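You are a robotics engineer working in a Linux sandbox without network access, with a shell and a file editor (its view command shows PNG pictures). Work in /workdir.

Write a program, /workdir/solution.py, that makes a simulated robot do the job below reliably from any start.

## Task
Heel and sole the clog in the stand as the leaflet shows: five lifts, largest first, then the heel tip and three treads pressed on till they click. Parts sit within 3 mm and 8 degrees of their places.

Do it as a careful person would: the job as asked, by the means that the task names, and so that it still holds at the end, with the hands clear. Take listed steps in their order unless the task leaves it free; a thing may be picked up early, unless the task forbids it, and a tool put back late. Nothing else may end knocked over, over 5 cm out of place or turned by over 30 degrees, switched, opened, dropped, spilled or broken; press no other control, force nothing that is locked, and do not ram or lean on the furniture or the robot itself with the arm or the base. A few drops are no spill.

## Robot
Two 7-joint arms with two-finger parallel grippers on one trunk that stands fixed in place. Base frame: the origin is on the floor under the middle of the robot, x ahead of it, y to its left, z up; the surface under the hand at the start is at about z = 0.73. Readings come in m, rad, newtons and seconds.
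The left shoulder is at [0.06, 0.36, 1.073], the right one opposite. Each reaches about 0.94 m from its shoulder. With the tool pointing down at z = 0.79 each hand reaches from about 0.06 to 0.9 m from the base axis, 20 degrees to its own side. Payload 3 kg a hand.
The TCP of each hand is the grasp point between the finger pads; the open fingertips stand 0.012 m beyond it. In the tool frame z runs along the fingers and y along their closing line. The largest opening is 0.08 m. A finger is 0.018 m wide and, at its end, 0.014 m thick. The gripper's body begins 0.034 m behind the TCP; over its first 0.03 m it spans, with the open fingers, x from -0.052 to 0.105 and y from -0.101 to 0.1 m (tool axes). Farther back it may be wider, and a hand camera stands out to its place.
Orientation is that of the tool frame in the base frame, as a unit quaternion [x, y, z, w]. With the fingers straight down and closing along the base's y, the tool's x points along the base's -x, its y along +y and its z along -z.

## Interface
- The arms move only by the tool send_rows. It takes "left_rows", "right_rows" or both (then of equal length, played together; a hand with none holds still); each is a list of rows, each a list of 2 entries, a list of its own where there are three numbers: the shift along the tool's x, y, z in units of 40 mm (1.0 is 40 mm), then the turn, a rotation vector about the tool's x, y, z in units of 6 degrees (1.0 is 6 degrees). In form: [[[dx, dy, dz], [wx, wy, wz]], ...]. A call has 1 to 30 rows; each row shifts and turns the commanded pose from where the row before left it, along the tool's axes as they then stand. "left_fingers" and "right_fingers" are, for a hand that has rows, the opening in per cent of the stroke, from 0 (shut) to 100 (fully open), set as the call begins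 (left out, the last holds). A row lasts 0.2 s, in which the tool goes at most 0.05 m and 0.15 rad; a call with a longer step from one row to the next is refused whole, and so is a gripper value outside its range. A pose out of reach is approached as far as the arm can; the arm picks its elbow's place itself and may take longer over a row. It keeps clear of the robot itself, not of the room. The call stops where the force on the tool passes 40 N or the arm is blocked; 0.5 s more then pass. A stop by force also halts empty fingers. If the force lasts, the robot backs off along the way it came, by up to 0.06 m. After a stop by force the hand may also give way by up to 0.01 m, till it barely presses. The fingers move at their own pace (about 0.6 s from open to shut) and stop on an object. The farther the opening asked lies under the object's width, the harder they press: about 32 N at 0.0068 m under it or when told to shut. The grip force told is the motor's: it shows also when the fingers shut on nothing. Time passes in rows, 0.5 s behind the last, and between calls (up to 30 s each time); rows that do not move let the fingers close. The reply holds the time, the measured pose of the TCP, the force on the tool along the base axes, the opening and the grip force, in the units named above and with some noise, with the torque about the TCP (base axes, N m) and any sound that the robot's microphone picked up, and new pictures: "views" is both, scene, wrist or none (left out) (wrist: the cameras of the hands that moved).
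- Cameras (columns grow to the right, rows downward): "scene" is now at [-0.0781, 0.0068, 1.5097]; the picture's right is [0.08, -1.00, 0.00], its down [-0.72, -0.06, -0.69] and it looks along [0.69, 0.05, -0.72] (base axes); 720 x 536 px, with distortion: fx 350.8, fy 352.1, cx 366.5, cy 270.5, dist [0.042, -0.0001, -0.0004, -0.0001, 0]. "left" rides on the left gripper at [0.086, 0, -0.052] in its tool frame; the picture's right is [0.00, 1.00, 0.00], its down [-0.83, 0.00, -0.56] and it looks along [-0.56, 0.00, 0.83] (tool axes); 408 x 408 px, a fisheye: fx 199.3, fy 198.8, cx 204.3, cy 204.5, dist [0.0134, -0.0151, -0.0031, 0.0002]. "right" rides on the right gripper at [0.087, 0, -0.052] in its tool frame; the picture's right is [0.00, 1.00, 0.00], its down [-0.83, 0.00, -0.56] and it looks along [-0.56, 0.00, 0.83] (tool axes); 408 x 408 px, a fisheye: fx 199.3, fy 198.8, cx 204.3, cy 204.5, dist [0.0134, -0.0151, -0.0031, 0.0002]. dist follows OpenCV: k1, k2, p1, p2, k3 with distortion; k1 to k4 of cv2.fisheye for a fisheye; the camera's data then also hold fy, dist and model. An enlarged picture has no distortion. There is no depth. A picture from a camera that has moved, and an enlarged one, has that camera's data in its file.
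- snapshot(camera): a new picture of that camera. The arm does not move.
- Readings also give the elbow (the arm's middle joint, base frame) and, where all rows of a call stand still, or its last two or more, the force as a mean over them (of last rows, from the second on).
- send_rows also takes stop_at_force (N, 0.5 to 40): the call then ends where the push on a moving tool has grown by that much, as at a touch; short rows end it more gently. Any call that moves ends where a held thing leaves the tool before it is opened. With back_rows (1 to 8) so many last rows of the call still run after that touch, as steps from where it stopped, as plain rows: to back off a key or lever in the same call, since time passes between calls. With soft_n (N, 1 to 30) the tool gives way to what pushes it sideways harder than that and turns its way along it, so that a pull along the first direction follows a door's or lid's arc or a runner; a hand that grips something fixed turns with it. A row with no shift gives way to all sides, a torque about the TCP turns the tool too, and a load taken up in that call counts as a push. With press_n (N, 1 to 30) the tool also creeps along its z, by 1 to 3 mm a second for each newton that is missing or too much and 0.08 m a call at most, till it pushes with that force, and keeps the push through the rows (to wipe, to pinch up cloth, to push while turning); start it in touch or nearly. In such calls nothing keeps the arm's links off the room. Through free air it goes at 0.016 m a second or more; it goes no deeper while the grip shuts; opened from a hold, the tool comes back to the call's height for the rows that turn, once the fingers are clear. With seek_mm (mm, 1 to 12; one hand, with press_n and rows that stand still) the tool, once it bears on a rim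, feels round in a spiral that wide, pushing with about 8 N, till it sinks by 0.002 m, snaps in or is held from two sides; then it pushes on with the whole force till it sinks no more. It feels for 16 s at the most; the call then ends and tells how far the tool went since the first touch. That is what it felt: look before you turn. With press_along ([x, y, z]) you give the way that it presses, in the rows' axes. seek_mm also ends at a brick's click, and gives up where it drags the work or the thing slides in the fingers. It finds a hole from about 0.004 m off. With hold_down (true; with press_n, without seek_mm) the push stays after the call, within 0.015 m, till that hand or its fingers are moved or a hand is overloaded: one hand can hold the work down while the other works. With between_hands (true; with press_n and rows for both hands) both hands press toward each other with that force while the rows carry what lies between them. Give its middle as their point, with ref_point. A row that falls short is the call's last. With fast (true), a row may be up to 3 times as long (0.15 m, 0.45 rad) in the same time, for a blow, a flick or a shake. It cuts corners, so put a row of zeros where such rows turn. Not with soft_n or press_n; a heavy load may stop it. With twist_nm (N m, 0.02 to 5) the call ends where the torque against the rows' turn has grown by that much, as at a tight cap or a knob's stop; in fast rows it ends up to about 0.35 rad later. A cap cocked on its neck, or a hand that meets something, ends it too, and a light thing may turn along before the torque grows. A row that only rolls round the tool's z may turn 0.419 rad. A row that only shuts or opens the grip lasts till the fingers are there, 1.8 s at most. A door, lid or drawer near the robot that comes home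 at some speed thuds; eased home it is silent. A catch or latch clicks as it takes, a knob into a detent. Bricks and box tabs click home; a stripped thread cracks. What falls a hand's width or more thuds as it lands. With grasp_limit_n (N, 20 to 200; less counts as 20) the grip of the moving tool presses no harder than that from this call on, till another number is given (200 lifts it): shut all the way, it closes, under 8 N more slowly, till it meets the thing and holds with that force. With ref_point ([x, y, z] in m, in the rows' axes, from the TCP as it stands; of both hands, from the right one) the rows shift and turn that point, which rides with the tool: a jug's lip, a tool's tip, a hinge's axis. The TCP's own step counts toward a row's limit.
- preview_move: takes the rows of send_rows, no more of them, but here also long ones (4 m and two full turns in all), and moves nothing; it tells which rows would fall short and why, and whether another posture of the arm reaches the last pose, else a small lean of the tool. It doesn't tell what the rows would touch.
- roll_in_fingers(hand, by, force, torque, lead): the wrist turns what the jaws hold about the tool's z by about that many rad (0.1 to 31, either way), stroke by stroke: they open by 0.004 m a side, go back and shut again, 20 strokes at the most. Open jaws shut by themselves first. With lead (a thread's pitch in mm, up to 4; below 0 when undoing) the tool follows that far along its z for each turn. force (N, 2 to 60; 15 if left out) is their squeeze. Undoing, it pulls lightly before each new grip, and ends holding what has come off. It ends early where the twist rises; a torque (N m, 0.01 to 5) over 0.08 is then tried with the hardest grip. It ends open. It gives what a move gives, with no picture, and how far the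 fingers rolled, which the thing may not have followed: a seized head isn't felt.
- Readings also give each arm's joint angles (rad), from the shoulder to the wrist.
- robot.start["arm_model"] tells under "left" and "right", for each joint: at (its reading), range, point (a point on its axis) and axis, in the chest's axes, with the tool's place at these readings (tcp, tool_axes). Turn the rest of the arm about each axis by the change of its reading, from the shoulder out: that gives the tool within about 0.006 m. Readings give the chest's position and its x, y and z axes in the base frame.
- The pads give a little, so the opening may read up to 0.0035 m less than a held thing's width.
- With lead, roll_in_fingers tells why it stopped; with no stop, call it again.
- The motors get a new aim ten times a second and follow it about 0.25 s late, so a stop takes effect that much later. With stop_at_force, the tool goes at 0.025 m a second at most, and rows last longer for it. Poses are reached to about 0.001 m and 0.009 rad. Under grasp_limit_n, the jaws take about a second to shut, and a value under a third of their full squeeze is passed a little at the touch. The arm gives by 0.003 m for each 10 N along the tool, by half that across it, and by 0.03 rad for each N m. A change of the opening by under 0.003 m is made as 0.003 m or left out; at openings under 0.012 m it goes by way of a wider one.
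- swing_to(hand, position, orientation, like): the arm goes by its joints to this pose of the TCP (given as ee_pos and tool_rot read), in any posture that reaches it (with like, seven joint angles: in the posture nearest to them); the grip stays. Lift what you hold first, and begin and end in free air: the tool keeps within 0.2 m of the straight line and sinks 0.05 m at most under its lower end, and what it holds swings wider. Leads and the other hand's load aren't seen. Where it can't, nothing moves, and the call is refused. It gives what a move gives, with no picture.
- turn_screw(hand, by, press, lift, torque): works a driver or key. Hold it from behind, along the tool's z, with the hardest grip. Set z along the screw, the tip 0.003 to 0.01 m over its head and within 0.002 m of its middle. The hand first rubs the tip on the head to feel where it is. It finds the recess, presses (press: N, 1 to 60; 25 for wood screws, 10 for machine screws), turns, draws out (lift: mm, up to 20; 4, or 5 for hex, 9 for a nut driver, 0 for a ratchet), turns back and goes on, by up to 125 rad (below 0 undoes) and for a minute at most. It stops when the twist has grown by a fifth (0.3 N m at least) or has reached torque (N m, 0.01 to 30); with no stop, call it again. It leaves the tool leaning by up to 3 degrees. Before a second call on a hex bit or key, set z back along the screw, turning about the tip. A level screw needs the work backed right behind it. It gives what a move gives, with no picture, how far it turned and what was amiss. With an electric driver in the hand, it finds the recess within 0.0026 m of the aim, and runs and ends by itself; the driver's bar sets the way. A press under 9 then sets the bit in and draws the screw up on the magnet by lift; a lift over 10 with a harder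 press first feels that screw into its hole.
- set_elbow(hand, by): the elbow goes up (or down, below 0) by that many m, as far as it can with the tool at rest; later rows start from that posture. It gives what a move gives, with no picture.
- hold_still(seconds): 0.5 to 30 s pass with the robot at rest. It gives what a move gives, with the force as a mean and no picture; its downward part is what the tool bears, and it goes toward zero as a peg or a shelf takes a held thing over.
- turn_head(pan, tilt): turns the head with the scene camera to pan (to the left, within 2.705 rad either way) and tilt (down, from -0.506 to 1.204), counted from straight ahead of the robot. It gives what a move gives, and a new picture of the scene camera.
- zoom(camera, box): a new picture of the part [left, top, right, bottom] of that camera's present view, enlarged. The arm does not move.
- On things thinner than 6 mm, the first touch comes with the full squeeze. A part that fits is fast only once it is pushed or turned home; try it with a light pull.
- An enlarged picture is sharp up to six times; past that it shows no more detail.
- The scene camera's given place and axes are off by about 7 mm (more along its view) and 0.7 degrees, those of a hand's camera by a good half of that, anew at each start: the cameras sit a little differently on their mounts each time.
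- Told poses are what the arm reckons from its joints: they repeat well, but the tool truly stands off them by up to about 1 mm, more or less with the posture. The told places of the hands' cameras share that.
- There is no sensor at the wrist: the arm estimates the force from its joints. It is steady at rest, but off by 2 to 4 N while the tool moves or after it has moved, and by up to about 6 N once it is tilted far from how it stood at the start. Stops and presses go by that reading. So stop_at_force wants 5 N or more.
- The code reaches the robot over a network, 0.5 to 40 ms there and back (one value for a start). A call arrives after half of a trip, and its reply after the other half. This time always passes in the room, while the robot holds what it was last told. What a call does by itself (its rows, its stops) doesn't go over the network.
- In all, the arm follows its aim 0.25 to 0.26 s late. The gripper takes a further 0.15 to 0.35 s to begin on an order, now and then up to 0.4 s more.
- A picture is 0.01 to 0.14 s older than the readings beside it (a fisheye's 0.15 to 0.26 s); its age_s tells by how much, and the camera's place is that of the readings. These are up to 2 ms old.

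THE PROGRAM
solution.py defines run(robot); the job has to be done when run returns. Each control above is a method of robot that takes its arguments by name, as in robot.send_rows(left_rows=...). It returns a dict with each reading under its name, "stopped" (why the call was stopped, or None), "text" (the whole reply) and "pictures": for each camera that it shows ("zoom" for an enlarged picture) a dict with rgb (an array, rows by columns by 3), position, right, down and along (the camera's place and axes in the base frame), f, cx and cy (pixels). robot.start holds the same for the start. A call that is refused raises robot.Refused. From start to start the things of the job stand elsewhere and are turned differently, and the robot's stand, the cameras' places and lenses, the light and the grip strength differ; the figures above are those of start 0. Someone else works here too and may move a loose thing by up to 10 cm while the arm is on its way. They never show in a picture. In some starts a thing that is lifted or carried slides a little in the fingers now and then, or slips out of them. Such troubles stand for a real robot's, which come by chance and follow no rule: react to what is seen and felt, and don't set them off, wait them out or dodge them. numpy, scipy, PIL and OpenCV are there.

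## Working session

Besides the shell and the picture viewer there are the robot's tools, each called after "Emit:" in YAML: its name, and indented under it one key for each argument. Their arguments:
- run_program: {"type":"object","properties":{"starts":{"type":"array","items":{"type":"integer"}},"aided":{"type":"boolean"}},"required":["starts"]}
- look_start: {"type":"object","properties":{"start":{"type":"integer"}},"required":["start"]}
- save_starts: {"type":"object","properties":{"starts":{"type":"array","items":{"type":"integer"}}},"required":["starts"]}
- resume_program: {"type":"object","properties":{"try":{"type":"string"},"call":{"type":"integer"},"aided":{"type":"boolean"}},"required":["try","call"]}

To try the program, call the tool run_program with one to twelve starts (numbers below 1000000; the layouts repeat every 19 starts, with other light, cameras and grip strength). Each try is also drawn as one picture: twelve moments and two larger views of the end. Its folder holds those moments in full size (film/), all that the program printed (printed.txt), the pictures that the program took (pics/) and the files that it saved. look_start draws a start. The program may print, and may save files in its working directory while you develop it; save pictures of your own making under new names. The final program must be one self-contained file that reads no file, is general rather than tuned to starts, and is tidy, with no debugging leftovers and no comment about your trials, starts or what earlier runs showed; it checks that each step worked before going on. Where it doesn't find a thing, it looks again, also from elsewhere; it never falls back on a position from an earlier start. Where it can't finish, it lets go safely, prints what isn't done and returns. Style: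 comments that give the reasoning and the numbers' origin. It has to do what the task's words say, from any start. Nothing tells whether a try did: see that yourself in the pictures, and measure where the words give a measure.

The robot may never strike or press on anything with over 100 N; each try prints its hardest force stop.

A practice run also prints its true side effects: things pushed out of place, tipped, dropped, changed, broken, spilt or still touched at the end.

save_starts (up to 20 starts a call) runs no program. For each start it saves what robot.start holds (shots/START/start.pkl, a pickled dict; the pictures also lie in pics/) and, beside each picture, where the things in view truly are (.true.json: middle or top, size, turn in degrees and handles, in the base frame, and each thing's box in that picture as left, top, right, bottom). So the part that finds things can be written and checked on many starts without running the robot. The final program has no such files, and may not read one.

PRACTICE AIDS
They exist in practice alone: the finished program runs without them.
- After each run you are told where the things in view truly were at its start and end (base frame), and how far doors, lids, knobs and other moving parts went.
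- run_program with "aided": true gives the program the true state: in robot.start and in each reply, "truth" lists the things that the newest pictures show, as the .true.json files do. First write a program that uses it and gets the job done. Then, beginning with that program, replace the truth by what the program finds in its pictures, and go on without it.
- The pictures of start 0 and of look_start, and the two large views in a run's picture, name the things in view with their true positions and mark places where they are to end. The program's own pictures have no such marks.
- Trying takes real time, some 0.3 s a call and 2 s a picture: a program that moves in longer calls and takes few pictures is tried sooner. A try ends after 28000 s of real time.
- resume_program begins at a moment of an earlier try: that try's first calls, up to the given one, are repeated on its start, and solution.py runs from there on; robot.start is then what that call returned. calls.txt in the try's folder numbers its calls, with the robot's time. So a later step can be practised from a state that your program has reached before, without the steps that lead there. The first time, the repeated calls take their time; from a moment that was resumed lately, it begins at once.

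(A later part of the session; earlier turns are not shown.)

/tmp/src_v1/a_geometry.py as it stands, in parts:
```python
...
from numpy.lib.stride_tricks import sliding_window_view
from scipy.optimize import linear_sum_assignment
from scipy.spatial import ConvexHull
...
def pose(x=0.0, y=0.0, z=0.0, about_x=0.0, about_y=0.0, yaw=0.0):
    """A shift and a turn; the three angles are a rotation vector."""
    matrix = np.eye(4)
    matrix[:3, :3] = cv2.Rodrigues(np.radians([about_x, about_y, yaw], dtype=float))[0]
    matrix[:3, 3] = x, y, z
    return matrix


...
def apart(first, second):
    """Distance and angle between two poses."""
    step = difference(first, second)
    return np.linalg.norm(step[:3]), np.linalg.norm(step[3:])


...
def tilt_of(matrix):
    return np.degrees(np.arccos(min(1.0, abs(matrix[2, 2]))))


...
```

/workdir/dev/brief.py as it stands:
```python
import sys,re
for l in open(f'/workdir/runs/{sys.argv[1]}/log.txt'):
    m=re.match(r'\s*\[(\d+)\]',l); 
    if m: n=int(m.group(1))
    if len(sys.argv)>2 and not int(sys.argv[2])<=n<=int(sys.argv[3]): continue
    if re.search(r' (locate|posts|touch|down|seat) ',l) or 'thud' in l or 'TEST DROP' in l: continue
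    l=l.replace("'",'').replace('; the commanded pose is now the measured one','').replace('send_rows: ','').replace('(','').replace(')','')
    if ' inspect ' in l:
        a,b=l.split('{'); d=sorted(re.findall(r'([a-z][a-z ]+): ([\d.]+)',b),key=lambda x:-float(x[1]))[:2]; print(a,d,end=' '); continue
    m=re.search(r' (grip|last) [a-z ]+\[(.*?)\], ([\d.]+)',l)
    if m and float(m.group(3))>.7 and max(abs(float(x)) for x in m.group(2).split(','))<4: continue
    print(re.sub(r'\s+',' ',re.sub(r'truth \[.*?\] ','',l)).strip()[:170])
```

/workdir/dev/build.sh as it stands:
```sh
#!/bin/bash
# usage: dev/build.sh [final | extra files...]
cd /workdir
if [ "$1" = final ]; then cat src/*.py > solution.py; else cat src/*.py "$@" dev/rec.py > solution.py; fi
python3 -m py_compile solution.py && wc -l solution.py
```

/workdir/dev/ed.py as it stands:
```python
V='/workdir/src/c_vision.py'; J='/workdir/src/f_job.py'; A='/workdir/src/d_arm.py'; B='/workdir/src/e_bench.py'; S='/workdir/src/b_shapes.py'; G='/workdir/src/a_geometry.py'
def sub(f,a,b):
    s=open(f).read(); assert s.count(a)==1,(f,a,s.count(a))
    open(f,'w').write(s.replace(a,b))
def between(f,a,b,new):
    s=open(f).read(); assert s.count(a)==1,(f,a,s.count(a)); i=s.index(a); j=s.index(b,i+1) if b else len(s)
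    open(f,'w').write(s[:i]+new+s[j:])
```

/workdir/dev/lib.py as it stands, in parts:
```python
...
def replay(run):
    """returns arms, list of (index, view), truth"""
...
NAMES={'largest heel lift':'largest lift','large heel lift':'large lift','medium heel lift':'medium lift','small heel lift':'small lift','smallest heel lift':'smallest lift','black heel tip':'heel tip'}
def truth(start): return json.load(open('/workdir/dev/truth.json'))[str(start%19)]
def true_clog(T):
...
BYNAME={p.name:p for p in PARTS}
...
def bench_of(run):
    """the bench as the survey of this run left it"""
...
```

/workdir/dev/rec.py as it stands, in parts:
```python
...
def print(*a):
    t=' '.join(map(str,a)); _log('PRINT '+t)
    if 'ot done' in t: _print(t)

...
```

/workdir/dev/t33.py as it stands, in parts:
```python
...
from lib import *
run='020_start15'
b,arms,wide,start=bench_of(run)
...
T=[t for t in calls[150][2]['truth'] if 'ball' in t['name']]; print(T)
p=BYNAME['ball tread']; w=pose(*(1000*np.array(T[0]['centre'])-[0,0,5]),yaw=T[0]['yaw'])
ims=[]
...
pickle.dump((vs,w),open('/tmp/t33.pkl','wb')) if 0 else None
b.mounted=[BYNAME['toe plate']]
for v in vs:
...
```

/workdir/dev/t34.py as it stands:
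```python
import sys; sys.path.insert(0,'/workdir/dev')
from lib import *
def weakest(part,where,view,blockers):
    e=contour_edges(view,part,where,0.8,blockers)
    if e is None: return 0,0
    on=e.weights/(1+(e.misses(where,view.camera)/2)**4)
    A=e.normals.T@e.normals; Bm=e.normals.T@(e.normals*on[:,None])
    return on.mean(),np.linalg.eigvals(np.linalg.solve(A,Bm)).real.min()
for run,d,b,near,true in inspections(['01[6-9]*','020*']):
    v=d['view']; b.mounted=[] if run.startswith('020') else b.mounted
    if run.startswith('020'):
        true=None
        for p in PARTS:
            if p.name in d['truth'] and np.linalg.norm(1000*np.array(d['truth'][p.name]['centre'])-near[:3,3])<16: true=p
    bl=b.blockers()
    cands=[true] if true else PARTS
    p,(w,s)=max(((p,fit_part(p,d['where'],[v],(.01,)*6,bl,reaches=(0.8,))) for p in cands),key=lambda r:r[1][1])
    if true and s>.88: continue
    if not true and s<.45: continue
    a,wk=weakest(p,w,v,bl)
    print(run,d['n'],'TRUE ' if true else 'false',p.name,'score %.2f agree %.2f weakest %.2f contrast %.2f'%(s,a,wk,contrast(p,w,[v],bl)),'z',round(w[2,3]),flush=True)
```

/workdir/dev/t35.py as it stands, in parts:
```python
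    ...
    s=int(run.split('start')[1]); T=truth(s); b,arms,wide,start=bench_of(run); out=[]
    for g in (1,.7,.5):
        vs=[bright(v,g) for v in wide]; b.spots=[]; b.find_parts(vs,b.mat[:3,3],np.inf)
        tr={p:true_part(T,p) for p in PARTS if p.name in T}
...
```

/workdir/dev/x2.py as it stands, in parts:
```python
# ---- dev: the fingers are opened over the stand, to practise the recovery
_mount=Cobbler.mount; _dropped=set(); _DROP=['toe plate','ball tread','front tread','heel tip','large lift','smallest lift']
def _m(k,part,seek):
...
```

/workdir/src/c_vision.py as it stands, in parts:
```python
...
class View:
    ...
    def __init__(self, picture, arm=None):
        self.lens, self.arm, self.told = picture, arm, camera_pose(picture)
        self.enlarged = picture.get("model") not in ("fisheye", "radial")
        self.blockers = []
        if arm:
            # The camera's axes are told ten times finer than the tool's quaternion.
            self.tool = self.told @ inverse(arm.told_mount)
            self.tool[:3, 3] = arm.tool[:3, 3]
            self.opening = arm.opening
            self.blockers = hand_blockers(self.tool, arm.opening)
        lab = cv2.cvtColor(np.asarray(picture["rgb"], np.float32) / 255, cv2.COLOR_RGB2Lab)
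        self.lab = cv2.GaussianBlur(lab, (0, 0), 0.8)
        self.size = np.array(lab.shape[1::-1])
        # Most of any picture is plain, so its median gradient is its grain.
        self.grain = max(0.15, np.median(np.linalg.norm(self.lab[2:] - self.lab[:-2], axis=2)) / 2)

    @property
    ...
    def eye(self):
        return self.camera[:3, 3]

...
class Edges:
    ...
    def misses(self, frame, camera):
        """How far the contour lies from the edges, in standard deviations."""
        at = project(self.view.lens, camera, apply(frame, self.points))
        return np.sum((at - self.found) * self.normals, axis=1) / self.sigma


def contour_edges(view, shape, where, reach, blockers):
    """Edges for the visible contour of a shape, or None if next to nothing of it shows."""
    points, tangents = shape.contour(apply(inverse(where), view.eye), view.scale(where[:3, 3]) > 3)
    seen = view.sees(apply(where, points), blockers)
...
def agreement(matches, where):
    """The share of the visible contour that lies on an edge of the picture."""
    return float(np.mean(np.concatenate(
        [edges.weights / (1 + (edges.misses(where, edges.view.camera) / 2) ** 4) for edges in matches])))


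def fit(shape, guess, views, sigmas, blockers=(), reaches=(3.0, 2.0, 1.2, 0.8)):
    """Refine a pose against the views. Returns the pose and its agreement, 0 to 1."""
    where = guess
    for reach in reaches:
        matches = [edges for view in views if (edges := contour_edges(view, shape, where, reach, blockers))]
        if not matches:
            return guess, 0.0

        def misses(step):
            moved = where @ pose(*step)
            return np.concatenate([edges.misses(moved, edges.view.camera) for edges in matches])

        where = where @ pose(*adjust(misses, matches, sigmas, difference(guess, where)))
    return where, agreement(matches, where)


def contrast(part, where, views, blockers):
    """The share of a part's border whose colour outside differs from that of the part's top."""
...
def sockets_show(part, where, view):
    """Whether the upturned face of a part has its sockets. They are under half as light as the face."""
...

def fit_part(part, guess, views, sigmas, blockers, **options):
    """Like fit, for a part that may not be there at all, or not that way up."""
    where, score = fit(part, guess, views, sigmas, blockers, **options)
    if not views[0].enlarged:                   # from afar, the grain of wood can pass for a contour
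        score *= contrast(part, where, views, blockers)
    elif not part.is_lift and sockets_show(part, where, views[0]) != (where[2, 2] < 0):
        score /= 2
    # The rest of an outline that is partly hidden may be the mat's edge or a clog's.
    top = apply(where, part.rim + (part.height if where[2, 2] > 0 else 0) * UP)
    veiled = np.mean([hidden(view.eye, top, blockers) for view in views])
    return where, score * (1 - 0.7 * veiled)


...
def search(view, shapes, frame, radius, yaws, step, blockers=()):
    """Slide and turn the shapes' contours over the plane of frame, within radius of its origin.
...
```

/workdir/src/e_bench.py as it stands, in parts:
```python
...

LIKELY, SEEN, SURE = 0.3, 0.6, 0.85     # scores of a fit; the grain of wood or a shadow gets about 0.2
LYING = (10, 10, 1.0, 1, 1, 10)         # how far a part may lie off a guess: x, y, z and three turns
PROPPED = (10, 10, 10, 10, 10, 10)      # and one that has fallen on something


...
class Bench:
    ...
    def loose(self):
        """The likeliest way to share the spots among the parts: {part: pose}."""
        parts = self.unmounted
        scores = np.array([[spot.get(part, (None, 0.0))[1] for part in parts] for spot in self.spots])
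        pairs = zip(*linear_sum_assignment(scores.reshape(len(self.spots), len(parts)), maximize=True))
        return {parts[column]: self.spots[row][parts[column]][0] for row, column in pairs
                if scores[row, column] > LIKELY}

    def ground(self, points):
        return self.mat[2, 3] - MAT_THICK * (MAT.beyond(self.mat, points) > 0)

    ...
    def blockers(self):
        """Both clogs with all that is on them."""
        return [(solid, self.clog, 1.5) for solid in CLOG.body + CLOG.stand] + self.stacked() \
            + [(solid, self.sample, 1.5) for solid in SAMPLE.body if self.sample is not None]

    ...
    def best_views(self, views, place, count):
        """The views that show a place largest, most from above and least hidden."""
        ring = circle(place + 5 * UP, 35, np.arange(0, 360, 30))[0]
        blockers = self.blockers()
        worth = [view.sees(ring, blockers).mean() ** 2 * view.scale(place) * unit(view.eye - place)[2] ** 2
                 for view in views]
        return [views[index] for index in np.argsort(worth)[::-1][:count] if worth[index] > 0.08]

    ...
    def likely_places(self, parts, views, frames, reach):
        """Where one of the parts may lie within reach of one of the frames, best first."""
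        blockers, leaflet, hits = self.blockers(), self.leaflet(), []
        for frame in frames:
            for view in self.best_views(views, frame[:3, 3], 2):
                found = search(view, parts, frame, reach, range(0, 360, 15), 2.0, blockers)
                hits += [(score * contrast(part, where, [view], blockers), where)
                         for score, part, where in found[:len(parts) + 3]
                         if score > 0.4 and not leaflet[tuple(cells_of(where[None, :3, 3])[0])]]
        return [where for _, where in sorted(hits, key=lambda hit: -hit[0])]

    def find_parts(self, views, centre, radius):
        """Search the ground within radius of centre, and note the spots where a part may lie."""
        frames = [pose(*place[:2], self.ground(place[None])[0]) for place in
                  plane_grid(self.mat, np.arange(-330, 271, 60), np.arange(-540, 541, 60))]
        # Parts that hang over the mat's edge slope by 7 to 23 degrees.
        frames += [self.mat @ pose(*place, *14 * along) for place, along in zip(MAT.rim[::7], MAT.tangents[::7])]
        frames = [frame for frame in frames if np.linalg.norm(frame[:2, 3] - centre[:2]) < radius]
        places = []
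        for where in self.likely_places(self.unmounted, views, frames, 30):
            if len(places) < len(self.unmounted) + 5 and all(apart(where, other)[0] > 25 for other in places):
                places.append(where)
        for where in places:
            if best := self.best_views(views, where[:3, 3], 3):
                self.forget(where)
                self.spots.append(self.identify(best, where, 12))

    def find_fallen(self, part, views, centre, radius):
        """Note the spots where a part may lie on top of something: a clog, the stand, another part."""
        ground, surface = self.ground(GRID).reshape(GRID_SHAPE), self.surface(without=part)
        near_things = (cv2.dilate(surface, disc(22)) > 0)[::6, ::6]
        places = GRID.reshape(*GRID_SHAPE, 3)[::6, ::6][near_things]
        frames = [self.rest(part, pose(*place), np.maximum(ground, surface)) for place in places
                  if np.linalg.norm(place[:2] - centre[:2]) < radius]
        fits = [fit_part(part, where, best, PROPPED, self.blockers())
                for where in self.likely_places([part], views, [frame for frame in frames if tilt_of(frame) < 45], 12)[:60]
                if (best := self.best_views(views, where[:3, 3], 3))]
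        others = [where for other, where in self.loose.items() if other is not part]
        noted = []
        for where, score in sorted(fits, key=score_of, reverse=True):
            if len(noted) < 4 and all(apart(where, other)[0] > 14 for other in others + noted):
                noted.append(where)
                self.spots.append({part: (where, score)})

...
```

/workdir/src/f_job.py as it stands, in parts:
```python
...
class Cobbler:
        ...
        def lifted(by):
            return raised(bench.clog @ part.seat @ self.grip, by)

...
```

```bash
cd /workdir; cat > dev/t36.py <<'EOF'
import sys; sys.path.insert(0,'/workdir/dev')
from lib import *
def bright(v,f):
    v=copy.copy(v)
    lab=cv2.cvtColor(f(np.asarray(v.lens['rgb'],np.float32)/255).astype(np.float32),cv2.COLOR_RGB2Lab); v.lab=cv2.GaussianBlur(lab,(0,0),.8)
    v.grain=max(0.15,np.median(np.linalg.norm(v.lab[2:]-v.lab[:-2],axis=2))/2); return v
run='020_start15'
b,arms,wide,start=bench_of(run)
arms2,views,calls=replay(run)
for k in arms: arms2[k].mount=arms[k].mount
vs0=[v for v in views if 138<v.i<150 and not v.enlarged]
T=[t for t in calls[150][2]['truth'] if 'ball' in t['name']]
p=BYNAME['ball tread']; w=pose(*(1000*np.array(T[0]['centre'])-[0,0,5]),yaw=T[0]['yaw'])
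b.mounted=[BYNAME['toe plate']]
T0=truth(15); ft=BYNAME['front tread']; wf=b.loose[ft]
for name,f in (('1',lambda v:v),('.7',lambda v:v**.7),('.5',lambda v:v**.5),('lift.15',lambda v:np.minimum(1,v+.15*(1-np.exp(-v/.1)))),('lift.2/.08',lambda v:np.minimum(1,v+.2*(1-np.exp(-v/.08))))):
    vs=[bright(v,f) for v in vs0]; best=b.best_views(vs,w[:3,3],3)
    print(name,[round(v.grain,2) for v in vs],[round(float(search(v,[p],pose(*w[:3,3]),30,range(0,360,15),2.0,b.blockers())[0][0]),2) for v in vs],round(fit_part(p,w,best,LYING,b.blockers())[1],2),round(fit(p,w,best,LYING,b.blockers())[1],2),
      'front',round(fit_part(ft,wf,b.best_views([bright(v,f) for v in wide],wf[:3,3],3),LYING,b.blockers())[1],2))
EOF
OMP_NUM_THREADS=1 python3 dev/t36.py
```

```text
1 [np.float32(0.43), np.float32(0.32), np.float32(0.5), np.float32(0.35)] [0.29, 0.35, 0.38, 0.28] 0.25 0.44 front 0.62
.7 [np.float32(0.47), np.float32(0.37), np.float32(0.54), np.float32(0.4)] [0.37, 0.45, 0.38, 0.41] 0.63 0.76 front 0.6
.5 [np.float32(0.54), np.float32(0.41), np.float32(0.63), np.float32(0.46)] [0.4, 0.48, 0.39, 0.46] 0.71 0.81 front 0.48
lift.15 [np.float32(0.49), np.float32(0.37), np.float32(0.56), np.float32(0.4)] [0.38, 0.45, 0.38, 0.41] 0.6 0.74 front 0.62
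lift.2/.08 [np.float32(0.48), np.float32(0.38), np.float32(0.57), np.float32(0.41)] [0.4, 0.47, 0.39, 0.44] 0.68 0.8 front 0.61
```

```bash
cd /workdir; python3 - <<'EOF'
exec(open('dev/ed.py').read())
sub(V,'''        lab = cv2.cvtColor(np.asarray(picture["rgb"], np.float32) / 255, cv2.COLOR_RGB2Lab)
        self.lab = cv2.GaussianBlur(lab, (0, 0), 0.8)
        self.size = np.array(lab.shape[1::-1])
        # Most of any picture is plain, so its median gradient is its grain.
        self.grain = max(0.15, np.median(np.linalg.norm(self.lab[2:] - self.lab[:-2], axis=2)) / 2)
''','''        self.rgb = np.asarray(picture["rgb"], np.float32) / 255
        self.size = np.array(self.rgb.shape[1::-1])
        self.develop(self.rgb)

    def develop(self, rgb):
        self.lab = cv2.GaussianBlur(cv2.cvtColor(rgb, cv2.COLOR_RGB2Lab), (0, 0), 0.8)
        # Most of any picture is plain, so its median gradient is its grain.
        self.grain = max(0.15, np.median(np.linalg.norm(self.lab[2:] - self.lab[:-2], axis=2)) / 2)

    def brightened(self):
        """The view with its shadows lifted. Black parts then show in them, but edges are less true."""
        view = copy.copy(self)
        view.develop(np.minimum(1, self.rgb + 0.2 * (1 - np.exp(-self.rgb / 0.08))))
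        return view
''')
sub(V,'''        return np.sum((at - self.found) * self.normals, axis=1) / self.sigma
''','''        return np.sum((at - self.found) * self.normals, axis=1) / self.sigma

    def hits(self, frame):
        """How well each point of the contour lies on an edge, 0 to 1."""
        return self.weights / (1 + (self.misses(frame, self.view.camera) / 2) ** 4)
''')
between(V,'''    return float(np.mean(np.concatenate(
        [edges.weights''','''def fit(shape''','''    return float(np.mean(np.concatenate([edges.hits(where) for edges in matches])))


def agreement_all_round(matches, where):
    """Half of this goes by the direction that agrees least, for two parallel lines are no part."""
    least = [eigvalsh(edges.normals.T @ (edges.normals * edges.hits(where)[:, None]),
                      edges.normals.T @ edges.normals + 0.01 * np.eye(2))[0] for edges in matches]
    return (agreement(matches, where) + float(np.mean(least))) / 2


''')
sub(V,"def fit(shape, guess, views, sigmas, blockers=(), reaches=(3.0, 2.0, 1.2, 0.8)):","def fit(shape, guess, views, sigmas, blockers=(), reaches=(3.0, 2.0, 1.2, 0.8), judge=agreement):")
sub(V,"    return where, agreement(matches, where)","    return where, judge(matches, where)")
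sub(V,"where, score = fit(part, guess, views, sigmas, blockers, **options)","where, score = fit(part, guess, views, sigmas, blockers, judge=agreement_all_round, **options)")
sub(V,'''    if not views[0].enlarged:                   # from afar, the grain of wood can pass for a contour
        score *= contrast(part, where, views, blockers)
    elif not part.is_lift and sockets_show(part, where, views[0]) != (where[2, 2] < 0):
        score /= 2
''','''    # The grain of wood or a drawing can pass for a contour, the more so from afar.
    score *= min(1.0, contrast(part, where, views, blockers) + 0.3 * views[0].enlarged)
    if views[0].enlarged and not part.is_lift and sockets_show(part, where, views[0]) != (where[2, 2] < 0):
        score /= 2
''')
sub(G,"from scipy.optimize import","from scipy.linalg import eigvalsh\nfrom scipy.optimize import")
sub(B,"if score > 0.4 and not leaflet","if score > 0.35 and not leaflet")
sub(B,'''        frames = [pose(*place[:2], self.ground(place[None])[0]) for place in
''','''        views = [view.brightened() for view in views]
        frames = [pose(*place[:2], self.ground(place[None])[0]) for place in
''')
between(B,'''        fits = [fit_part(part, where, best, PROPPED''','''        others = [where''','''        views, fits = [view.brightened() for view in views], []
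        for guess in self.likely_places([part], views, [frame for frame in frames if tilt_of(frame) < 45], 12)[:60]:
            if best := self.best_views(views, guess[:3, 3], 3):
                where, score = fit_part(part, guess, best, PROPPED, self.blockers())
                fits += [(where, score)] * (apart(guess, where)[0] < 25)
''')
sub(B,"fits += [(where, score)] * (apart(guess, where)[0] < 25)","if apart(guess, where)[0] < 25:\n                    fits.append((where, score))")
EOF
sed -i 's/for g in (1,.7,.5):/for g in (1,):/; s/vs=\[bright(v,g) for v in wide\]; /vs=wide; t0=time.time(); /; s/^    print(.%-12s.%run,len(tr),/    print("%-12s"%run,round(time.time()-t0),len(tr),/' dev/t35.py
export OMP_NUM_THREADS=1; (timeout 560 python3 dev/t35.py 0 > /tmp/o0 2>&1 & timeout 560 python3 dev/t35.py 1 > /tmp/o1 2>&1; wait); cat /tmp/o0 /tmp/o1
```

```text
016_start0   60 9 0.69 smallest mean 0.82 f 0.37 w0
016_start2   61 9 0.53 toe plat mean 0.77 f 0.38 w0
016_start4   65 9 0.53 toe plat mean 0.77 f 0.30 w0
017_start0   59 9 0.68 smallest mean 0.83 f 0.39 w0
017_start2   59 9 0.52 smallest mean 0.77 f 0.38 w0
016_start1   64 9 0.44 front tr mean 0.77 f 0.34 w0
016_start3   65 9 0.59 front tr mean 0.77 f 0.25 w0
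016_start5   62 9 0.43 smallest mean 0.75 f 0.39 w0
017_start1   64 9 0.51 front tr mean 0.77 f 0.22 w0
017_start3   60 9 0.60 front tr mean 0.77 f 0.26 w0
```

```bash
cd /workdir; python3 - <<'EOF'
exec(open('dev/ed.py').read())
between(V,'''    where, score = fit(part, guess, views, sigmas, blockers, judge=''','''        score /= 2''','''    close = views[0].enlarged
    where, score = fit(part, guess, views, sigmas, blockers, reaches, agreement_all_round if close else agreement)
    # The grain of wood or a drawing can pass for a contour, the more so from afar.
    score *= min(1.0, contrast(part, where, views, blockers) + 0.3 * close)
    if close and not part.is_lift and sockets_show(part, where, views[0]) != (where[2, 2] < 0):
''')
sub(V,"def fit_part(part, guess, views, sigmas, blockers, **options):","def fit_part(part, guess, views, sigmas, blockers, reaches=REACHES):")
sub(V,"blockers=(), reaches=(3.0, 2.0, 1.2, 0.8), judge","blockers=(), reaches=REACHES, judge")
sub(V,'''x, y, z and three turns
''','''x, y, z and three turns
REACHES = (3.0, 2.0, 1.2, 0.8)      # how far from a contour edges are sought, in each step of a fit
''')
EOF
export OMP_NUM_THREADS=1; sed -i "s/for run,d,b,near,true in inspections.*/for run,d,b,near,true in inspections(['01[6-9]*','020*']):/; s/if true and s>.88/if true and s>.8/" dev/t34.py; python3 dev/t34.py > /tmp/o0 & (cat dev/t13.py; timeout 500 python3 dev/t13.py 2>&1 | tail -30); wait; cat /tmp/o0
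```

```text
import sys; sys.path.insert(0,'/workdir/dev')
from lib import *
rng=np.random.default_rng(0); ims=[]; bad=0; n=0
only=sys.argv[1].split(',')
for run in sys.argv[2:]:
    last=None
    for d in dbg(run,lambda d:d['tag'] in('shut','grip') and any(o in d['name'] for o in only)):
        p,v=d['part'],d['view']
        if d['tag']=='shut': grip=inverse(d['where'])@v.tool; continue
        if last is not None and np.allclose(last,v.tool,atol=.5): continue
        last=v.tool
        t=time.time(); g,sc=fit_held(p,v,grip); t=time.time()-t; w=v.tool@inverse(g)
        dd=difference(v.tool@inverse(grip),w); 
        pg=g@pose(rng.uniform(-3,3),0,rng.uniform(-1,5),0,rng.uniform(-12,12),rng.uniform(-3,3))
        g2,sc2=fit_held(p,v,pg); e=difference(w,v.tool@inverse(g2)); n+=1
        flag=abs(e[:2]).max()>.7 or sc<.7 or abs(e[3:]).max()>2
        np.set_printoptions(precision=1)
        print(run[-2:],d['n'],p.name[:5],dd,'%.2f %.1fs'%(sc,t),*(['| pert',e,'%.2f'%sc2,'<<<'] if flag else []))
        if flag: bad+=1; ims.append(draw(v,[(p,w,(255,0,255)),(p,v.tool@inverse(g2),(0,255,0))],1))
        grip=g
print(bad,n); 
if ims: sheet(ims[:12],4,400)
Traceback (most recent call last):
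  File "/workdir/dev/t13.py", line 4, in <module>
    only=sys.argv[1].split(',')
         ~~~~~~~~^^^
IndexError: list index out of range
016_start5 165 TRUE  smallest lift score 0.76 agree 0.80 weakest 0.72 contrast 0.96 z 729
017_start1 321 TRUE  toe plate score 0.71 agree 0.99 weakest 0.98 contrast 0.42 z 729
017_start3 299 TRUE  front tread score 0.61 agree 0.99 weakest 0.98 contrast 0.32 z 729
018_start10 234 TRUE  toe plate score 0.44 agree 0.98 weakest 0.97 contrast 0.15 z 732
018_start11 279 TRUE  ball tread score 0.40 agree 0.61 weakest 0.18 contrast 0.91 z 733
018_start6 267 TRUE  ball tread score 0.77 agree 0.82 weakest 0.73 contrast 0.99 z 733
020_start12 159 TRUE  ball tread score 0.64 agree 0.65 weakest 0.62 contrast 0.79 z 740
020_start12 187 false front tread score 0.57 agree 0.69 weakest 0.66 contrast 0.89 z 743
020_start12 262 false ball tread score 0.46 agree 0.61 weakest 0.41 contrast 0.61 z 853
020_start12 547 TRUE  heel tip score 0.78 agree 0.80 weakest 0.75 contrast 1.00 z 736
020_start15 123 TRUE  ball tread score 0.79 agree 0.85 weakest 0.72 contrast 1.00 z 729
020_start15 190 false heel tip score 0.52 agree 0.67 weakest 0.61 contrast 0.86 z 769
020_start15 241 false ball tread score 0.55 agree 0.62 weakest 0.61 contrast 0.94 z 733
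020_start15 309 false front tread score 0.60 agree 0.71 weakest 0.69 contrast 0.80 z 742
020_start15 339 false ball tread score 0.56 agree 0.64 weakest 0.62 contrast 0.96 z 744
```

```bash
cd /workdir; python3 - <<'EOF'
exec(open('dev/ed.py').read())
between(V,'''    # The grain of wood or a drawing can pass''','''        score /= 2''','''    if not close:                               # from afar, the grain of wood can pass for a contour
        score *= contrast(part, where, views, blockers)
    elif not part.is_lift and sockets_show(part, where, views[0]) != (where[2, 2] < 0):
''')
EOF
export OMP_NUM_THREADS=1; python3 dev/t34.py > /tmp/o0 & (timeout 500 python3 dev/t13.py lift,tip,tread,plate 015_start9 014_start9 2>&1 | tail -30); wait; cat /tmp/o0
```

```text
Traceback (most recent call last):
  File "/workdir/dev/t13.py", line 7, in <module>
    for d in dbg(run,lambda d:d['tag'] in('shut','grip') and any(o in d['name'] for o in only)):
             ~~~^^^^^^^^^^^^^^^^^^^^^^^^^^^^^^^^^^^^^^^^^^^^^^^^^^^^^^^^^^^^^^^^^^^^^^^^^^^^^^^
  File "/workdir/dev/lib.py", line 89, in dbg
    f=open(f'/workdir/runs/{run}/dbg.pkl','rb'); ds=[]
FileNotFoundError: [Errno 2] No such file or directory: '/workdir/runs/015_start9/dbg.pkl'
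016_start5 165 TRUE  smallest lift score 0.76 agree 0.80 weakest 0.72 contrast 0.96 z 729
018_start11 279 TRUE  ball tread score 0.40 agree 0.61 weakest 0.18 contrast 0.91 z 733
018_start6 267 TRUE  ball tread score 0.77 agree 0.82 weakest 0.73 contrast 0.99 z 733
020_start12 159 TRUE  ball tread score 0.64 agree 0.65 weakest 0.62 contrast 0.79 z 740
020_start12 187 false front tread score 0.57 agree 0.69 weakest 0.66 contrast 0.89 z 743
020_start12 262 false ball tread score 0.51 agree 0.61 weakest 0.41 contrast 0.61 z 853
020_start12 547 TRUE  heel tip score 0.78 agree 0.80 weakest 0.75 contrast 1.00 z 736
020_start15 123 TRUE  ball tread score 0.79 agree 0.85 weakest 0.72 contrast 1.00 z 729
020_start15 190 false heel tip score 0.52 agree 0.67 weakest 0.61 contrast 0.86 z 769
020_start15 224 false ball tread score 0.65 agree 0.69 weakest 0.61 contrast 0.22 z 728
020_start15 236 false large lift score 0.47 agree 0.51 weakest 0.43 contrast 0.42 z 727
020_start15 241 false ball tread score 0.55 agree 0.62 weakest 0.61 contrast 0.94 z 733
020_start15 309 false front tread score 0.60 agree 0.71 weakest 0.69 contrast 0.80 z 742
020_start15 339 false ball tread score 0.56 agree 0.64 weakest 0.62 contrast 0.96 z 744
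020_start15 343 false heel tip score 0.46 agree 0.52 weakest 0.40 contrast 0.01 z 788
```

```bash
cd /workdir; sed -i 's/LIKELY, SEEN, SURE = 0.3, 0.6, 0.85 /LIKELY, SEEN, SURE = 0.3, 0.6, 0.8  /' src/e_bench.py; export OMP_NUM_THREADS=1; (timeout 500 python3 dev/t13.py lift,tip,tread,plate 016_start0 016_start1 016_start2 > /tmp/o0 2>&1 & timeout 500 python3 dev/t13.py lift,tip,tread,plate 016_start3 016_start4 016_start5 > /tmp/o1 2>&1; wait); grep -h '<<<' /tmp/o0 /tmp/o1; tail -qn1 /tmp/o0 /tmp/o1; dev/build.sh
```

```text
t2 302 heel  [ 0.2  0.   0.1  0.  -0.2  0. ] 0.95 0.0s | pert [ 1.3 -0.1  0.8  0.2 -0.9 -0.4] 0.93 <<<
t3 367 toe p [-0.   0.1 -0.1 -0.   0.3  0. ] 0.96 0.0s | pert [ 0.1  0.1  0.7  2.1 -0.3 -0.5] 0.75 <<<
t3 373 toe p [-0.   0.1 -0.1 -0.   0.3  0. ] 0.96 0.0s | pert [ 0.1  0.1  1.8  5.7  0.8 -0.5] 0.62 <<<
1 65
2 75
1891 solution.py
```

Emit:
run_program:
  starts: [7,11,13,14,16,17,18,31]
  aided: true

```text
start 7: the program ran to its end; ended at 782 s after 336 calls; force stops 0; side effects: none; picture: runs/022_start7/film.png
truly, at the start (base frame, m): largest heel lift middle [0.81, 0.073, 0.741], turned -82.0 degrees; large heel lift middle [0.73, 0.201, 0.741], turned -64.0 degrees; medium heel lift middle [0.692, 0.089, 0.741], turned -151.0 degrees; small heel lift middle [0.827, -0.021, 0.741], turned 138.0 degrees; smallest heel lift middle [0.836, 0.153, 0.741], turned -152.0 degrees; black heel tip middle [0.887, -0.113, 0.741], turned -109.0 degrees; ball tread middle [0.701, -0.328, 0.741], turned -32.0 degrees; front tread middle [0.755, -0.496, 0.739], turned -15.0 degrees; toe plate middle [0.603, -0.406, 0.735], turned -141.0 degrees; unfinished wooden clog middle [0.725, -0.12, 0.792], turned -90.0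 degrees; iron shoe stand middle [0.725, -0.12, 0.774], turned -90.0 degrees; green shorts middle [0.896, 0.413, 0.763], its own corners (two of the hem, then the upper outer ends) [[0.85, 0.423, 0.731], [0.859, 0.294, 0.731], [0.963, 0.295, 0.736], [0.989, 0.443, 0.732]], the middle of its top edge [0.916, 0.337, 0.731], 18% lying open
truly, at the end (base frame, m): largest heel lift middle [0.724, -0.03, 0.781], turned -90.0 degrees; large heel lift middle [0.724, -0.031, 0.791], turned -91.0 degrees; medium heel lift middle [0.725, -0.032, 0.801], turned -90.0 degrees; small heel lift middle [0.725, -0.033, 0.811], turned -90.0 degrees; smallest heel lift middle [0.725, -0.034, 0.821], turned -90.0 degrees; black heel tip middle [0.905, -0.101, 0.741], turned -97.0 degrees; ball tread middle [0.701, -0.328, 0.741], turned -32.0 degrees; front tread middle [0.755, -0.497, 0.739], turned -15.0 degrees; toe plate middle [0.603, -0.406, 0.735], turned -141.0 degrees
Not done: heel tip, toe plate, ball tread, front tread

start 11: the program ran to its end; ended at 664 s after 339 calls; force stops 0; side effects: none; picture: runs/022_start11/film.png
truly, at the start (base frame, m): largest heel lift middle [0.791, 0.028, 0.741], turned 176.0 degrees; large heel lift middle [0.589, 0.21, 0.739], turned 77.0 degrees; medium heel lift middle [0.858, 0.271, 0.741], turned -172.0 degrees; small heel lift middle [0.796, -0.065, 0.741], turned 60.0 degrees; smallest heel lift middle [0.68, 0.168, 0.741], turned 11.0 degrees; black heel tip middle [0.838, 0.19, 0.741], turned -131.0 degrees; ball tread middle [0.739, -0.4, 0.738], turned -102.0 degrees; front tread middle [0.585, -0.32, 0.739], turned 109.0 degrees; toe plate middle [0.45, -0.156, 0.735], turned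 103.0 degrees
truly, at the end (base frame, m): largest heel lift middle [0.676, 0.07, 0.781], turned -90.0 degrees; large heel lift middle [0.676, 0.069, 0.791], turned -90.0 degrees; medium heel lift middle [0.676, 0.068, 0.801], turned -90.0 degrees; small heel lift middle [0.677, 0.067, 0.811], turned -90.0 degrees; smallest heel lift middle [0.677, 0.066, 0.821], turned -90.0 degrees; black heel tip middle [0.676, 0.065, 0.832], turned -90.0 degrees; ball tread middle [0.676, -0.048, 0.831], turned -90.0 degrees; front tread middle [0.677, -0.082, 0.831], turned -90.0 degrees; toe plate middle [0.677, -0.116, 0.831], turned -90.0 degrees

start 13: the program ran to its end; ended at 743 s after 354 calls; force stops 0; side effects: none; picture: runs/022_start13/film.png
truly, at the start (base frame, m): largest heel lift middle [0.698, 0.125, 0.741], turned -170.0 degrees; large heel lift middle [0.733, 0.216, 0.741], turned -71.0 degrees; medium heel lift middle [0.57, 0.281, 0.741], turned 23.0 degrees; small heel lift middle [0.664, -0.078, 0.741], turned 178.0 degrees; smallest heel lift middle [0.568, 0.149, 0.741], turned 82.0 degrees; black heel tip middle [0.679, -0.14, 0.741], turned -5.0 degrees; ball tread middle [0.478, -0.265, 0.738], turned 69.0 degrees; front tread middle [0.506, -0.334, 0.741], turned 121.0 degrees; toe plate middle [0.544, -0.43, 0.741], turned -134.0 degrees; finished wooden clog middle [0.702, -0.295, 0.778], turned -90.0 degrees; unfinished wooden clog middle [0.575, -0.07, 0.792], turned -90.0 degrees; iron shoe stand middle [0.575, -0.07, 0.774], turned -90.0 degrees; teal work mat middle [0.63, -0.07, 0.733], turned -90.0 degrees
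truly, at the end (base frame, m): largest heel lift middle [0.576, 0.021, 0.781], turned -89.0 degrees; large heel lift middle [0.576, 0.02, 0.791], turned -89.0 degrees; medium heel lift middle [0.575, 0.019, 0.801], turned -89.0 degrees; small heel lift middle [0.575, 0.018, 0.811], turned -90.0 degrees; smallest heel lift middle [0.575, 0.017, 0.821], turned -90.0 degrees; black heel tip middle [0.576, 0.016, 0.832], turned -90.0 degrees; ball tread middle [0.576, -0.097, 0.831], turned -90.0 degrees; front tread middle [0.576, -0.131, 0.831], turned -90.0 degrees; toe plate middle [0.576, -0.165, 0.831], turned -90.0 degrees; green shorts middle [0.746, 0.463, 0.763], its own corners (two of the hem, then the upper outer ends) [[0.7, 0.473, 0.731], [0.709, 0.344, 0.731], [0.813, 0.345, 0.736], [0.839, 0.493, 0.732]], the middle of its top edge [0.766, 0.387, 0.731], 18% lying open; finished wooden clog middle [0.702, -0.295, 0.778], turned -90.0 degrees

start 14: the program ran to its end; ended at 812 s after 369 calls; force stops 0; side effects: none; picture: runs/022_start14/film.png
truly, at the start (base frame, m): largest heel lift middle [0.66, 0.173, 0.741], turned -82.0 degrees; large heel lift middle [0.671, 0.313, 0.741], turned -90.0 degrees; medium heel lift middle [0.557, 0.169, 0.741], turned 45.0 degrees; small heel lift middle [0.679, 0.088, 0.741], turned 19.0 degrees; smallest heel lift middle [0.572, 0.352, 0.739], turned 1.0 degrees; black heel tip middle [0.741, -0.015, 0.741], turned -37.0 degrees; ball tread middle [0.533, -0.221, 0.741], turned -11.0 degrees; front tread middle [0.569, -0.296, 0.741], turned -90.0 degrees; toe plate middle [0.598, -0.214, 0.741], turned 89.0 degrees; finished wooden clog middle [0.702, -0.245, 0.778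], turned -90.0 degrees; unfinished wooden clog middle [0.575, -0.02, 0.792], turned -90.0 degrees; iron shoe stand middle [0.575, -0.02, 0.774], turned -90.0 degrees; green shorts middle [0.746, 0.512, 0.763], its own corners (two of the hem, then the upper outer ends) [[0.7, 0.523, 0.731], [0.709, 0.394, 0.731], [0.814, 0.394, 0.736], [0.839, 0.543, 0.732]], the middle of its top edge [0.766, 0.437, 0.731], 18% lying open; clog leaflet middle [0.896, -0.143, 0.863], turned -88.0 degrees; teal work mat middle [0.63, -0.02, 0.733], turned -90.0 degrees
truly, at the end (base frame, m): largest heel lift middle [0.577, 0.069, 0.781], turned -90.0 degrees; large heel lift middle [0.576, 0.068, 0.791], turned -90.0 degrees; medium heel lift middle [0.576, 0.068, 0.801], turned -90.0 degrees; small heel lift middle [0.576, 0.066, 0.811], turned -90.0 degrees; smallest heel lift middle [0.576, 0.066, 0.821], turned -90.0 degrees; black heel tip middle [0.576, 0.064, 0.832], turned -90.0 degrees; ball tread middle [0.576, -0.049, 0.831], turned -90.0 degrees; front tread middle [0.576, -0.083, 0.831], turned -90.0 degrees; toe plate middle [0.576, -0.117, 0.831], turned -90.0 degrees; green shorts middle [0.746, 0.512, 0.763], its own corners (two of the hem, then the upper outer ends) [[0.7, 0.523, 0.731], [0.709, 0.394, 0.731], [0.814, 0.394, 0.736], [0.839, 0.543, 0.732]], the middle of its top edge [0.766, 0.437, 0.731], 18% lying open

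start 16: the program ran to its end; ended at 642 s after 312 calls; force stops 0; side effects: none; picture: runs/022_start16/film.png
truly, at the start (base frame, m): largest heel lift middle [0.719, 0.202, 0.741], turned 100.0 degrees; large heel lift middle [0.611, 0.257, 0.741], turned -122.0 degrees; medium heel lift middle [0.49, 0.278, 0.74], turned 117.0 degrees; small heel lift middle [0.705, 0.1, 0.741], turned -96.0 degrees; smallest heel lift middle [0.731, 0.311, 0.741], turned -115.0 degrees; black heel tip middle [0.75, -0.034, 0.741], turned 171.0 degrees; ball tread middle [0.458, -0.205, 0.735], turned 143.0 degrees; front tread middle [0.517, -0.392, 0.739], turned -180.0 degrees; toe plate middle [0.621, -0.432, 0.735], turned -103.0 degrees; finished wooden clog middle [0.702, -0.245, 0.778], turned -90.0 degrees; unfinished wooden clog middle [0.575, -0.02, 0.792], turned -90.0 degrees; iron shoe stand middle [0.575, -0.02, 0.774], turned -90.0 degrees; green shorts middle [0.746, 0.513, 0.763], its own corners (two of the hem, then the upper outer ends) [[0.7, 0.523, 0.731], [0.709, 0.394, 0.731], [0.813, 0.395, 0.736], [0.839, 0.543, 0.732]], the middle of its top edge [0.766, 0.437, 0.731], 18% lying open; teal work mat middle [0.63, -0.02, 0.733], turned -90.0 degrees
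truly, at the end (base frame, m): largest heel lift middle [0.576, 0.071, 0.781], turned -90.0 degrees; large heel lift middle [0.576, 0.069, 0.791], turned -90.0 degrees; medium heel lift middle [0.576, 0.069, 0.801], turned -90.0 degrees; small heel lift middle [0.576, 0.068, 0.811], turned -90.0 degrees; smallest heel lift middle [0.576, 0.066, 0.821], turned -90.0 degrees; black heel tip middle [0.576, 0.066, 0.832], turned -90.0 degrees; ball tread middle [0.576, -0.048, 0.831], turned -90.0 degrees; front tread middle [0.576, -0.082, 0.831], turned -90.0 degrees; toe plate middle [0.576, -0.116, 0.831], turned -90.0 degrees; green shorts middle [0.746, 0.513, 0.763], its own corners (two of the hem, then the upper outer ends) [[0.7, 0.523, 0.731], [0.709, 0.394, 0.731], [0.813, 0.395, 0.736], [0.839, 0.543, 0.732]], the middle of its top edge [0.766, 0.437, 0.731], 18% lying open

start 17: the program ran to its end; ended at 726 s after 327 calls; force stops 0; side effects: none; picture: runs/022_start17/film.png
truly, at the start (base frame, m): largest heel lift middle [0.788, 0.28, 0.741], turned -95.0 degrees; large heel lift middle [0.541, 0.291, 0.74], turned -119.0 degrees; medium heel lift middle [0.535, 0.099, 0.739], turned 6.0 degrees; small heel lift middle [0.717, 0.162, 0.741], turned -128.0 degrees; smallest heel lift middle [0.68, 0.355, 0.741], turned -88.0 degrees; black heel tip middle [0.742, 0.018, 0.741], turned 137.0 degrees; ball tread middle [0.478, -0.08, 0.735], turned -115.0 degrees; front tread middle [0.609, -0.107, 0.741], turned 6.0 degrees; toe plate middle [0.673, -0.095, 0.741], turned 168.0 degrees; unfinished wooden clog middle [0.625, 0.08, 0.792], turned -90.0 degrees; finished wooden clog middle [0.752, -0.145, 0.778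], turned -90.0 degrees; iron shoe stand middle [0.625, 0.08, 0.774], turned -90.0 degrees
truly, at the end (base frame, m): largest heel lift middle [0.626, 0.169, 0.781], turned -90.0 degrees; large heel lift middle [0.626, 0.167, 0.791], turned -90.0 degrees; medium heel lift middle [0.626, 0.166, 0.801], turned -90.0 degrees; small heel lift middle [0.626, 0.165, 0.811], turned -90.0 degrees; smallest heel lift middle [0.626, 0.164, 0.821], turned -90.0 degrees; black heel tip middle [0.626, 0.164, 0.832], turned -90.0 degrees; ball tread middle [0.626, 0.05, 0.831], turned -90.0 degrees; front tread middle [0.626, 0.016, 0.831], turned -91.0 degrees; toe plate middle [0.626, -0.018, 0.831], turned -90.0 degrees

start 18: the program ran to its end; ended at 672 s after 337 calls; force stops 0; side effects: none; picture: runs/022_start18/film.png
truly, at the start (base frame, m): largest heel lift middle [0.66, 0.123, 0.741], turned -82.0 degrees; large heel lift middle [0.558, 0.274, 0.741], turned -45.0 degrees; medium heel lift middle [0.548, 0.141, 0.741], turned -94.0 degrees; small heel lift middle [0.666, -0.05, 0.741], turned 81.0 degrees; smallest heel lift middle [0.773, 0.167, 0.739], turned 0.0 degrees; black heel tip middle [0.743, -0.082, 0.741], turned 64.0 degrees; ball tread middle [0.532, -0.258, 0.741], turned 135.0 degrees; front tread middle [0.56, -0.452, 0.738], turned -150.0 degrees; toe plate middle [0.412, -0.325, 0.735], turned -95.0 degrees; unfinished wooden clog middle [0.575, -0.07, 0.792], turned -90.0 degrees; iron shoe stand middle [0.575, -0.07, 0.774], turned -90.0 degrees; finished wooden clog middle [0.702, -0.295, 0.778], turned -90.0 degrees; teal work mat middle [0.63, -0.07, 0.733], turned -90.0 degrees; green shorts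 middle [0.746, 0.463, 0.763], its own corners (two of the hem, then the upper outer ends) [[0.7, 0.473, 0.731], [0.709, 0.344, 0.731], [0.813, 0.345, 0.736], [0.839, 0.493, 0.732]], the middle of its top edge [0.766, 0.387, 0.731], 18% lying open
truly, at the end (base frame, m): largest heel lift middle [0.576, 0.02, 0.781], turned -90.0 degrees; large heel lift middle [0.575, 0.019, 0.791], turned -90.0 degrees; medium heel lift middle [0.576, 0.018, 0.801], turned -90.0 degrees; small heel lift middle [0.576, 0.017, 0.811], turned -90.0 degrees; smallest heel lift middle [0.575, 0.016, 0.821], turned -90.0 degrees; black heel tip middle [0.576, 0.015, 0.832], turned -90.0 degrees; ball tread middle [0.575, -0.098, 0.831], turned -90.0 degrees; front tread middle [0.575, -0.132, 0.831], turned -91.0 degrees; toe plate middle [0.575, -0.166, 0.831], turned -90.0 degrees; green shorts middle [0.746, 0.463, 0.763], its own corners (two of the hem, then the upper outer ends) [[0.7, 0.473, 0.731], [0.709, 0.344, 0.731], [0.813, 0.345, 0.736], [0.839, 0.493, 0.732]], the middle of its top edge [0.766, 0.387, 0.731], 18% lying open; finished wooden clog middle [0.702, -0.295, 0.778], turned -90.0 degrees

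start 31: the program ran to its end; ended at 566 s after 284 calls; force stops 0; side effects: none; picture: runs/022_start31/film.png
truly, at the start (base frame, m): largest heel lift middle [0.791, 0.176, 0.741], turned -75.0 degrees; large heel lift middle [0.587, 0.289, 0.741], turned -114.0 degrees; medium heel lift middle [0.601, 0.199, 0.741], turned -65.0 degrees; small heel lift middle [0.712, 0.159, 0.741], turned 161.0 degrees; smallest heel lift middle [0.728, 0.253, 0.741], turned -179.0 degrees; black heel tip middle [0.742, -0.083, 0.741], turned 137.0 degrees; ball tread middle [0.544, -0.36, 0.74], turned -41.0 degrees; front tread middle [0.498, -0.164, 0.735], turned -132.0 degrees; toe plate middle [0.583, -0.274, 0.741], turned 67.0 degrees; finished wooden clog middle [0.752, -0.245, 0.778], turned -90.0 degrees; unfinished wooden clog middle [0.625, -0.02, 0.792], turned -90.0 degrees; iron shoe stand middle [0.625, -0.02, 0.774], turned -90.0 degrees; teal work mat middle [0.68, -0.02, 0.733], turned -90.0 degrees; green shorts middle [0.796, 0.512, 0.763], its own corners (two of the hem, then the upper outer ends) [[0.75, 0.523, 0.731], [0.759, 0.394, 0.731], [0.864, 0.394, 0.736], [0.889, 0.543, 0.732]], the middle of its top edge [0.816, 0.437, 0.731], 18% lying open
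truly, at the end (base frame, m): largest heel lift middle [0.626, 0.07, 0.781], turned -90.0 degrees; large heel lift middle [0.626, 0.068, 0.791], turned -90.0 degrees; medium heel lift middle [0.626, 0.067, 0.801], turned -90.0 degrees; small heel lift middle [0.626, 0.067, 0.811], turned -90.0 degrees; smallest heel lift middle [0.626, 0.065, 0.821], turned -90.0 degrees; black heel tip middle [0.626, 0.065, 0.832], turned -89.0 degrees; ball tread middle [0.626, -0.049, 0.831], turned -90.0 degrees; front tread middle [0.626, -0.083, 0.831], turned -90.0 degrees; toe plate middle [0.626, -0.117, 0.831], turned -90.0 degrees
```

```bash
cd /workdir; for s in 7 11 13 14 16 17 18 31; do echo "== $s snaps $(grep -c snap runs/022_start$s/log.txt)"; grep -E 'PRINT|LOST|setdown|pressed|seek|thud' runs/022_start$s/log.txt | cut -c1-170; done; python3 dev/brief.py 022_start7 190 400 | cut -c1-200
```

```text
== 7 snaps 0
[139] setdown small lift (([750.  , 130.  , 736.37]), 0, 0.0)
PRINT heel tip: the fingers shut on nothing; trying again
PRINT heel tip: the right arm falls short of its goal; trying again
PRINT heel tip: the right arm falls short of its goal; trying again
PRINT heel tip: the right arm falls short of its goal; trying again
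PRINT heel tip: the right arm falls short of its goal; trying again
PRINT heel tip: the right arm falls short of its goal; trying again
PRINT heel tip: there is no room for the hand round it; trying again
PRINT heel tip: there is no room for the hand round it; trying again
PRINT heel tip: there is no room for the hand round it; trying again
PRINT heel tip: there is no room for the hand round it; trying again
PRINT heel tip: there is no room for the hand round it; trying again
PRINT heel tip: there is no room for the hand round it; trying again
PRINT heel tip: there is no room for the hand round it; trying again
PRINT heel tip: there is no room for the hand round it; trying again
PRINT heel tip: it could not be put on
PRINT Not done: heel tip, toe plate, ball tread, front tread
== 11 snaps 4
[149] setdown small lift (([510.  , -10.  , 730.27]), 0, 0.0)
[278] setdown ball tread (([ 530.  , -210.  ,  730.27]), 0, 0.0)
PRINT Done: all nine parts are on the clog.
== 13 snaps 4
[120] setdown small lift (([410.  , -70.  , 729.57]), 0, 0.0)
   [195] send_rows: stopped=stopped in row 5 (left hand): the held thing left the tool; the commanded pose is now the measured one heard=thud
PRINT heel tip: stopped in row 5 (left hand): the held thing left the tool; the commanded pose is now the measured one; trying again
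[196] LOST  [ 691. -134.  891.]
PRINT heel tip: it sits on top of its posts; trying again
[262] setdown toe plate (([ 410.  , -190.  ,  729.57]), 0, (3.214189533382978))
PRINT Done: all nine parts are on the clog.
== 14 snaps 4
[169] setdown heel tip (([410. , -30. , 730.5]), 0, 0.0)
[218] setdown toe plate (([ 410. , -110. ,  730.5]), 0, 0.0)
[288] setdown front tread (([ 430. , -210. ,  730.5]), 0, 0.0)
   [289] send_rows: stopped=stopped in row 7 (right hand): the held thing left the tool; the commanded pose is now the measured one heard=thud
PRINT front tread: stopped in row 7 (right hand): the held thing left the tool; the commanded pose is now the measured one; trying again
[290] LOST  [ 432. -213.  890.]
[329] setdown front tread (([430. , 170. , 730.5]), 45, 0.0)
   [330] send_rows: stopped=stopped in row 4 (left hand): the held thing left the tool; the commanded pose is now the measured one heard=thud, thud
PRINT front tread: stopped in row 4 (left hand): the held thing left the tool; the commanded pose is now the measured one; trying again
[331] LOST  [394. 392. 970.]
PRINT Done: all nine parts are on the clog.
== 16 snaps 4
[150] setdown smallest lift (([690.  , 210.  , 736.35]), 0, 0.0)
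[200] setdown heel tip (([690.  , 210.  , 736.35]), 0, 0.0)
PRINT Done: all nine parts are on the clog.
== 17 snaps 4
PRINT large lift: it has moved; trying again
[219] setdown toe plate (([450.  ,  10.  , 730.74]), 0, 0.0)
[295] setdown front tread (([470.  , -70.  , 730.74]), 0, 0.0)
PRINT Done: all nine parts are on the clog.
== 18 snaps 4
PRINT heel tip: there is no room for the hand round it; trying again
[215] setdown heel tip (([410.  , -70.  , 730.62]), 0, 0.0)
PRINT Done: all nine parts are on the clog.
== 31 snaps 4
PRINT Done: all nine parts are on the clog.
[201] inspect heel tip  [('heel tip', '1.0'), ('ball tread', '0.26')] rel [ -7. 162. 5.] tilt 0
[202] plan heel tip right, cost, 87, yaw, 95, tilt, 30, 56, 0, [ 4.4, -10.1, 17.4]
PRINT heel tip: the fingers shut on nothing; trying again
PRINT heel tip: the right arm falls short of its goal; trying again
PRINT heel tip: the right arm falls short of its goal; trying again
PRINT heel tip: the right arm falls short of its goal; trying again
PRINT heel tip: the right arm falls short of its goal; trying again
PRINT heel tip: the right arm falls short of its goal; trying again
[243] inspect heel tip  [('heel tip', '0.93'), ('toe plate', '0.37')] rel [-19. 180. 5.] tilt 0
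PRINT heel tip: there is no room for the hand round it; trying again
[255] inspect heel tip  [('heel tip', '0.99'), ('front tread', '0.29')] rel [-19. 180. 5.] tilt 0
PRINT heel tip: there is no room for the hand round it; trying again
[268] inspect heel tip  [('heel tip', '0.98'), ('front tread', '0.29')] rel [-19. 180. 5.] tilt 0
PRINT heel tip: there is no room for the hand round it; trying again
[281] inspect heel tip  [('heel tip', '0.99'), ('front tread', '0.28')] rel [-19. 180. 5.] tilt 0
PRINT heel tip: there is no room for the hand round it; trying again
[294] inspect heel tip  [('heel tip', '0.99'), ('front tread', '0.29')] rel [-19. 180. 5.] tilt 0
PRINT heel tip: there is no room for the hand round it; trying again
[307] inspect heel tip  [('heel tip', '0.99'), ('front tread', '0.27')] rel [-19. 180. 5.] tilt 0
PRINT heel tip: there is no room for the hand round it; trying again
[320] inspect heel tip  [('heel tip', '0.99'), ('front tread', '0.29')] rel [-19. 180. 5.] tilt 0
PRINT heel tip: there is no room for the hand round it; trying again
[333] inspect heel tip  [('heel tip', '0.99'), ('front tread', '0.29')] rel [-19. 180. 5.] tilt 0
PRINT heel tip: there is no room for the hand round it; trying again
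PRINT heel tip: it could not be put on
PRINT Not done: heel tip, toe plate, ball tread, front tread
```

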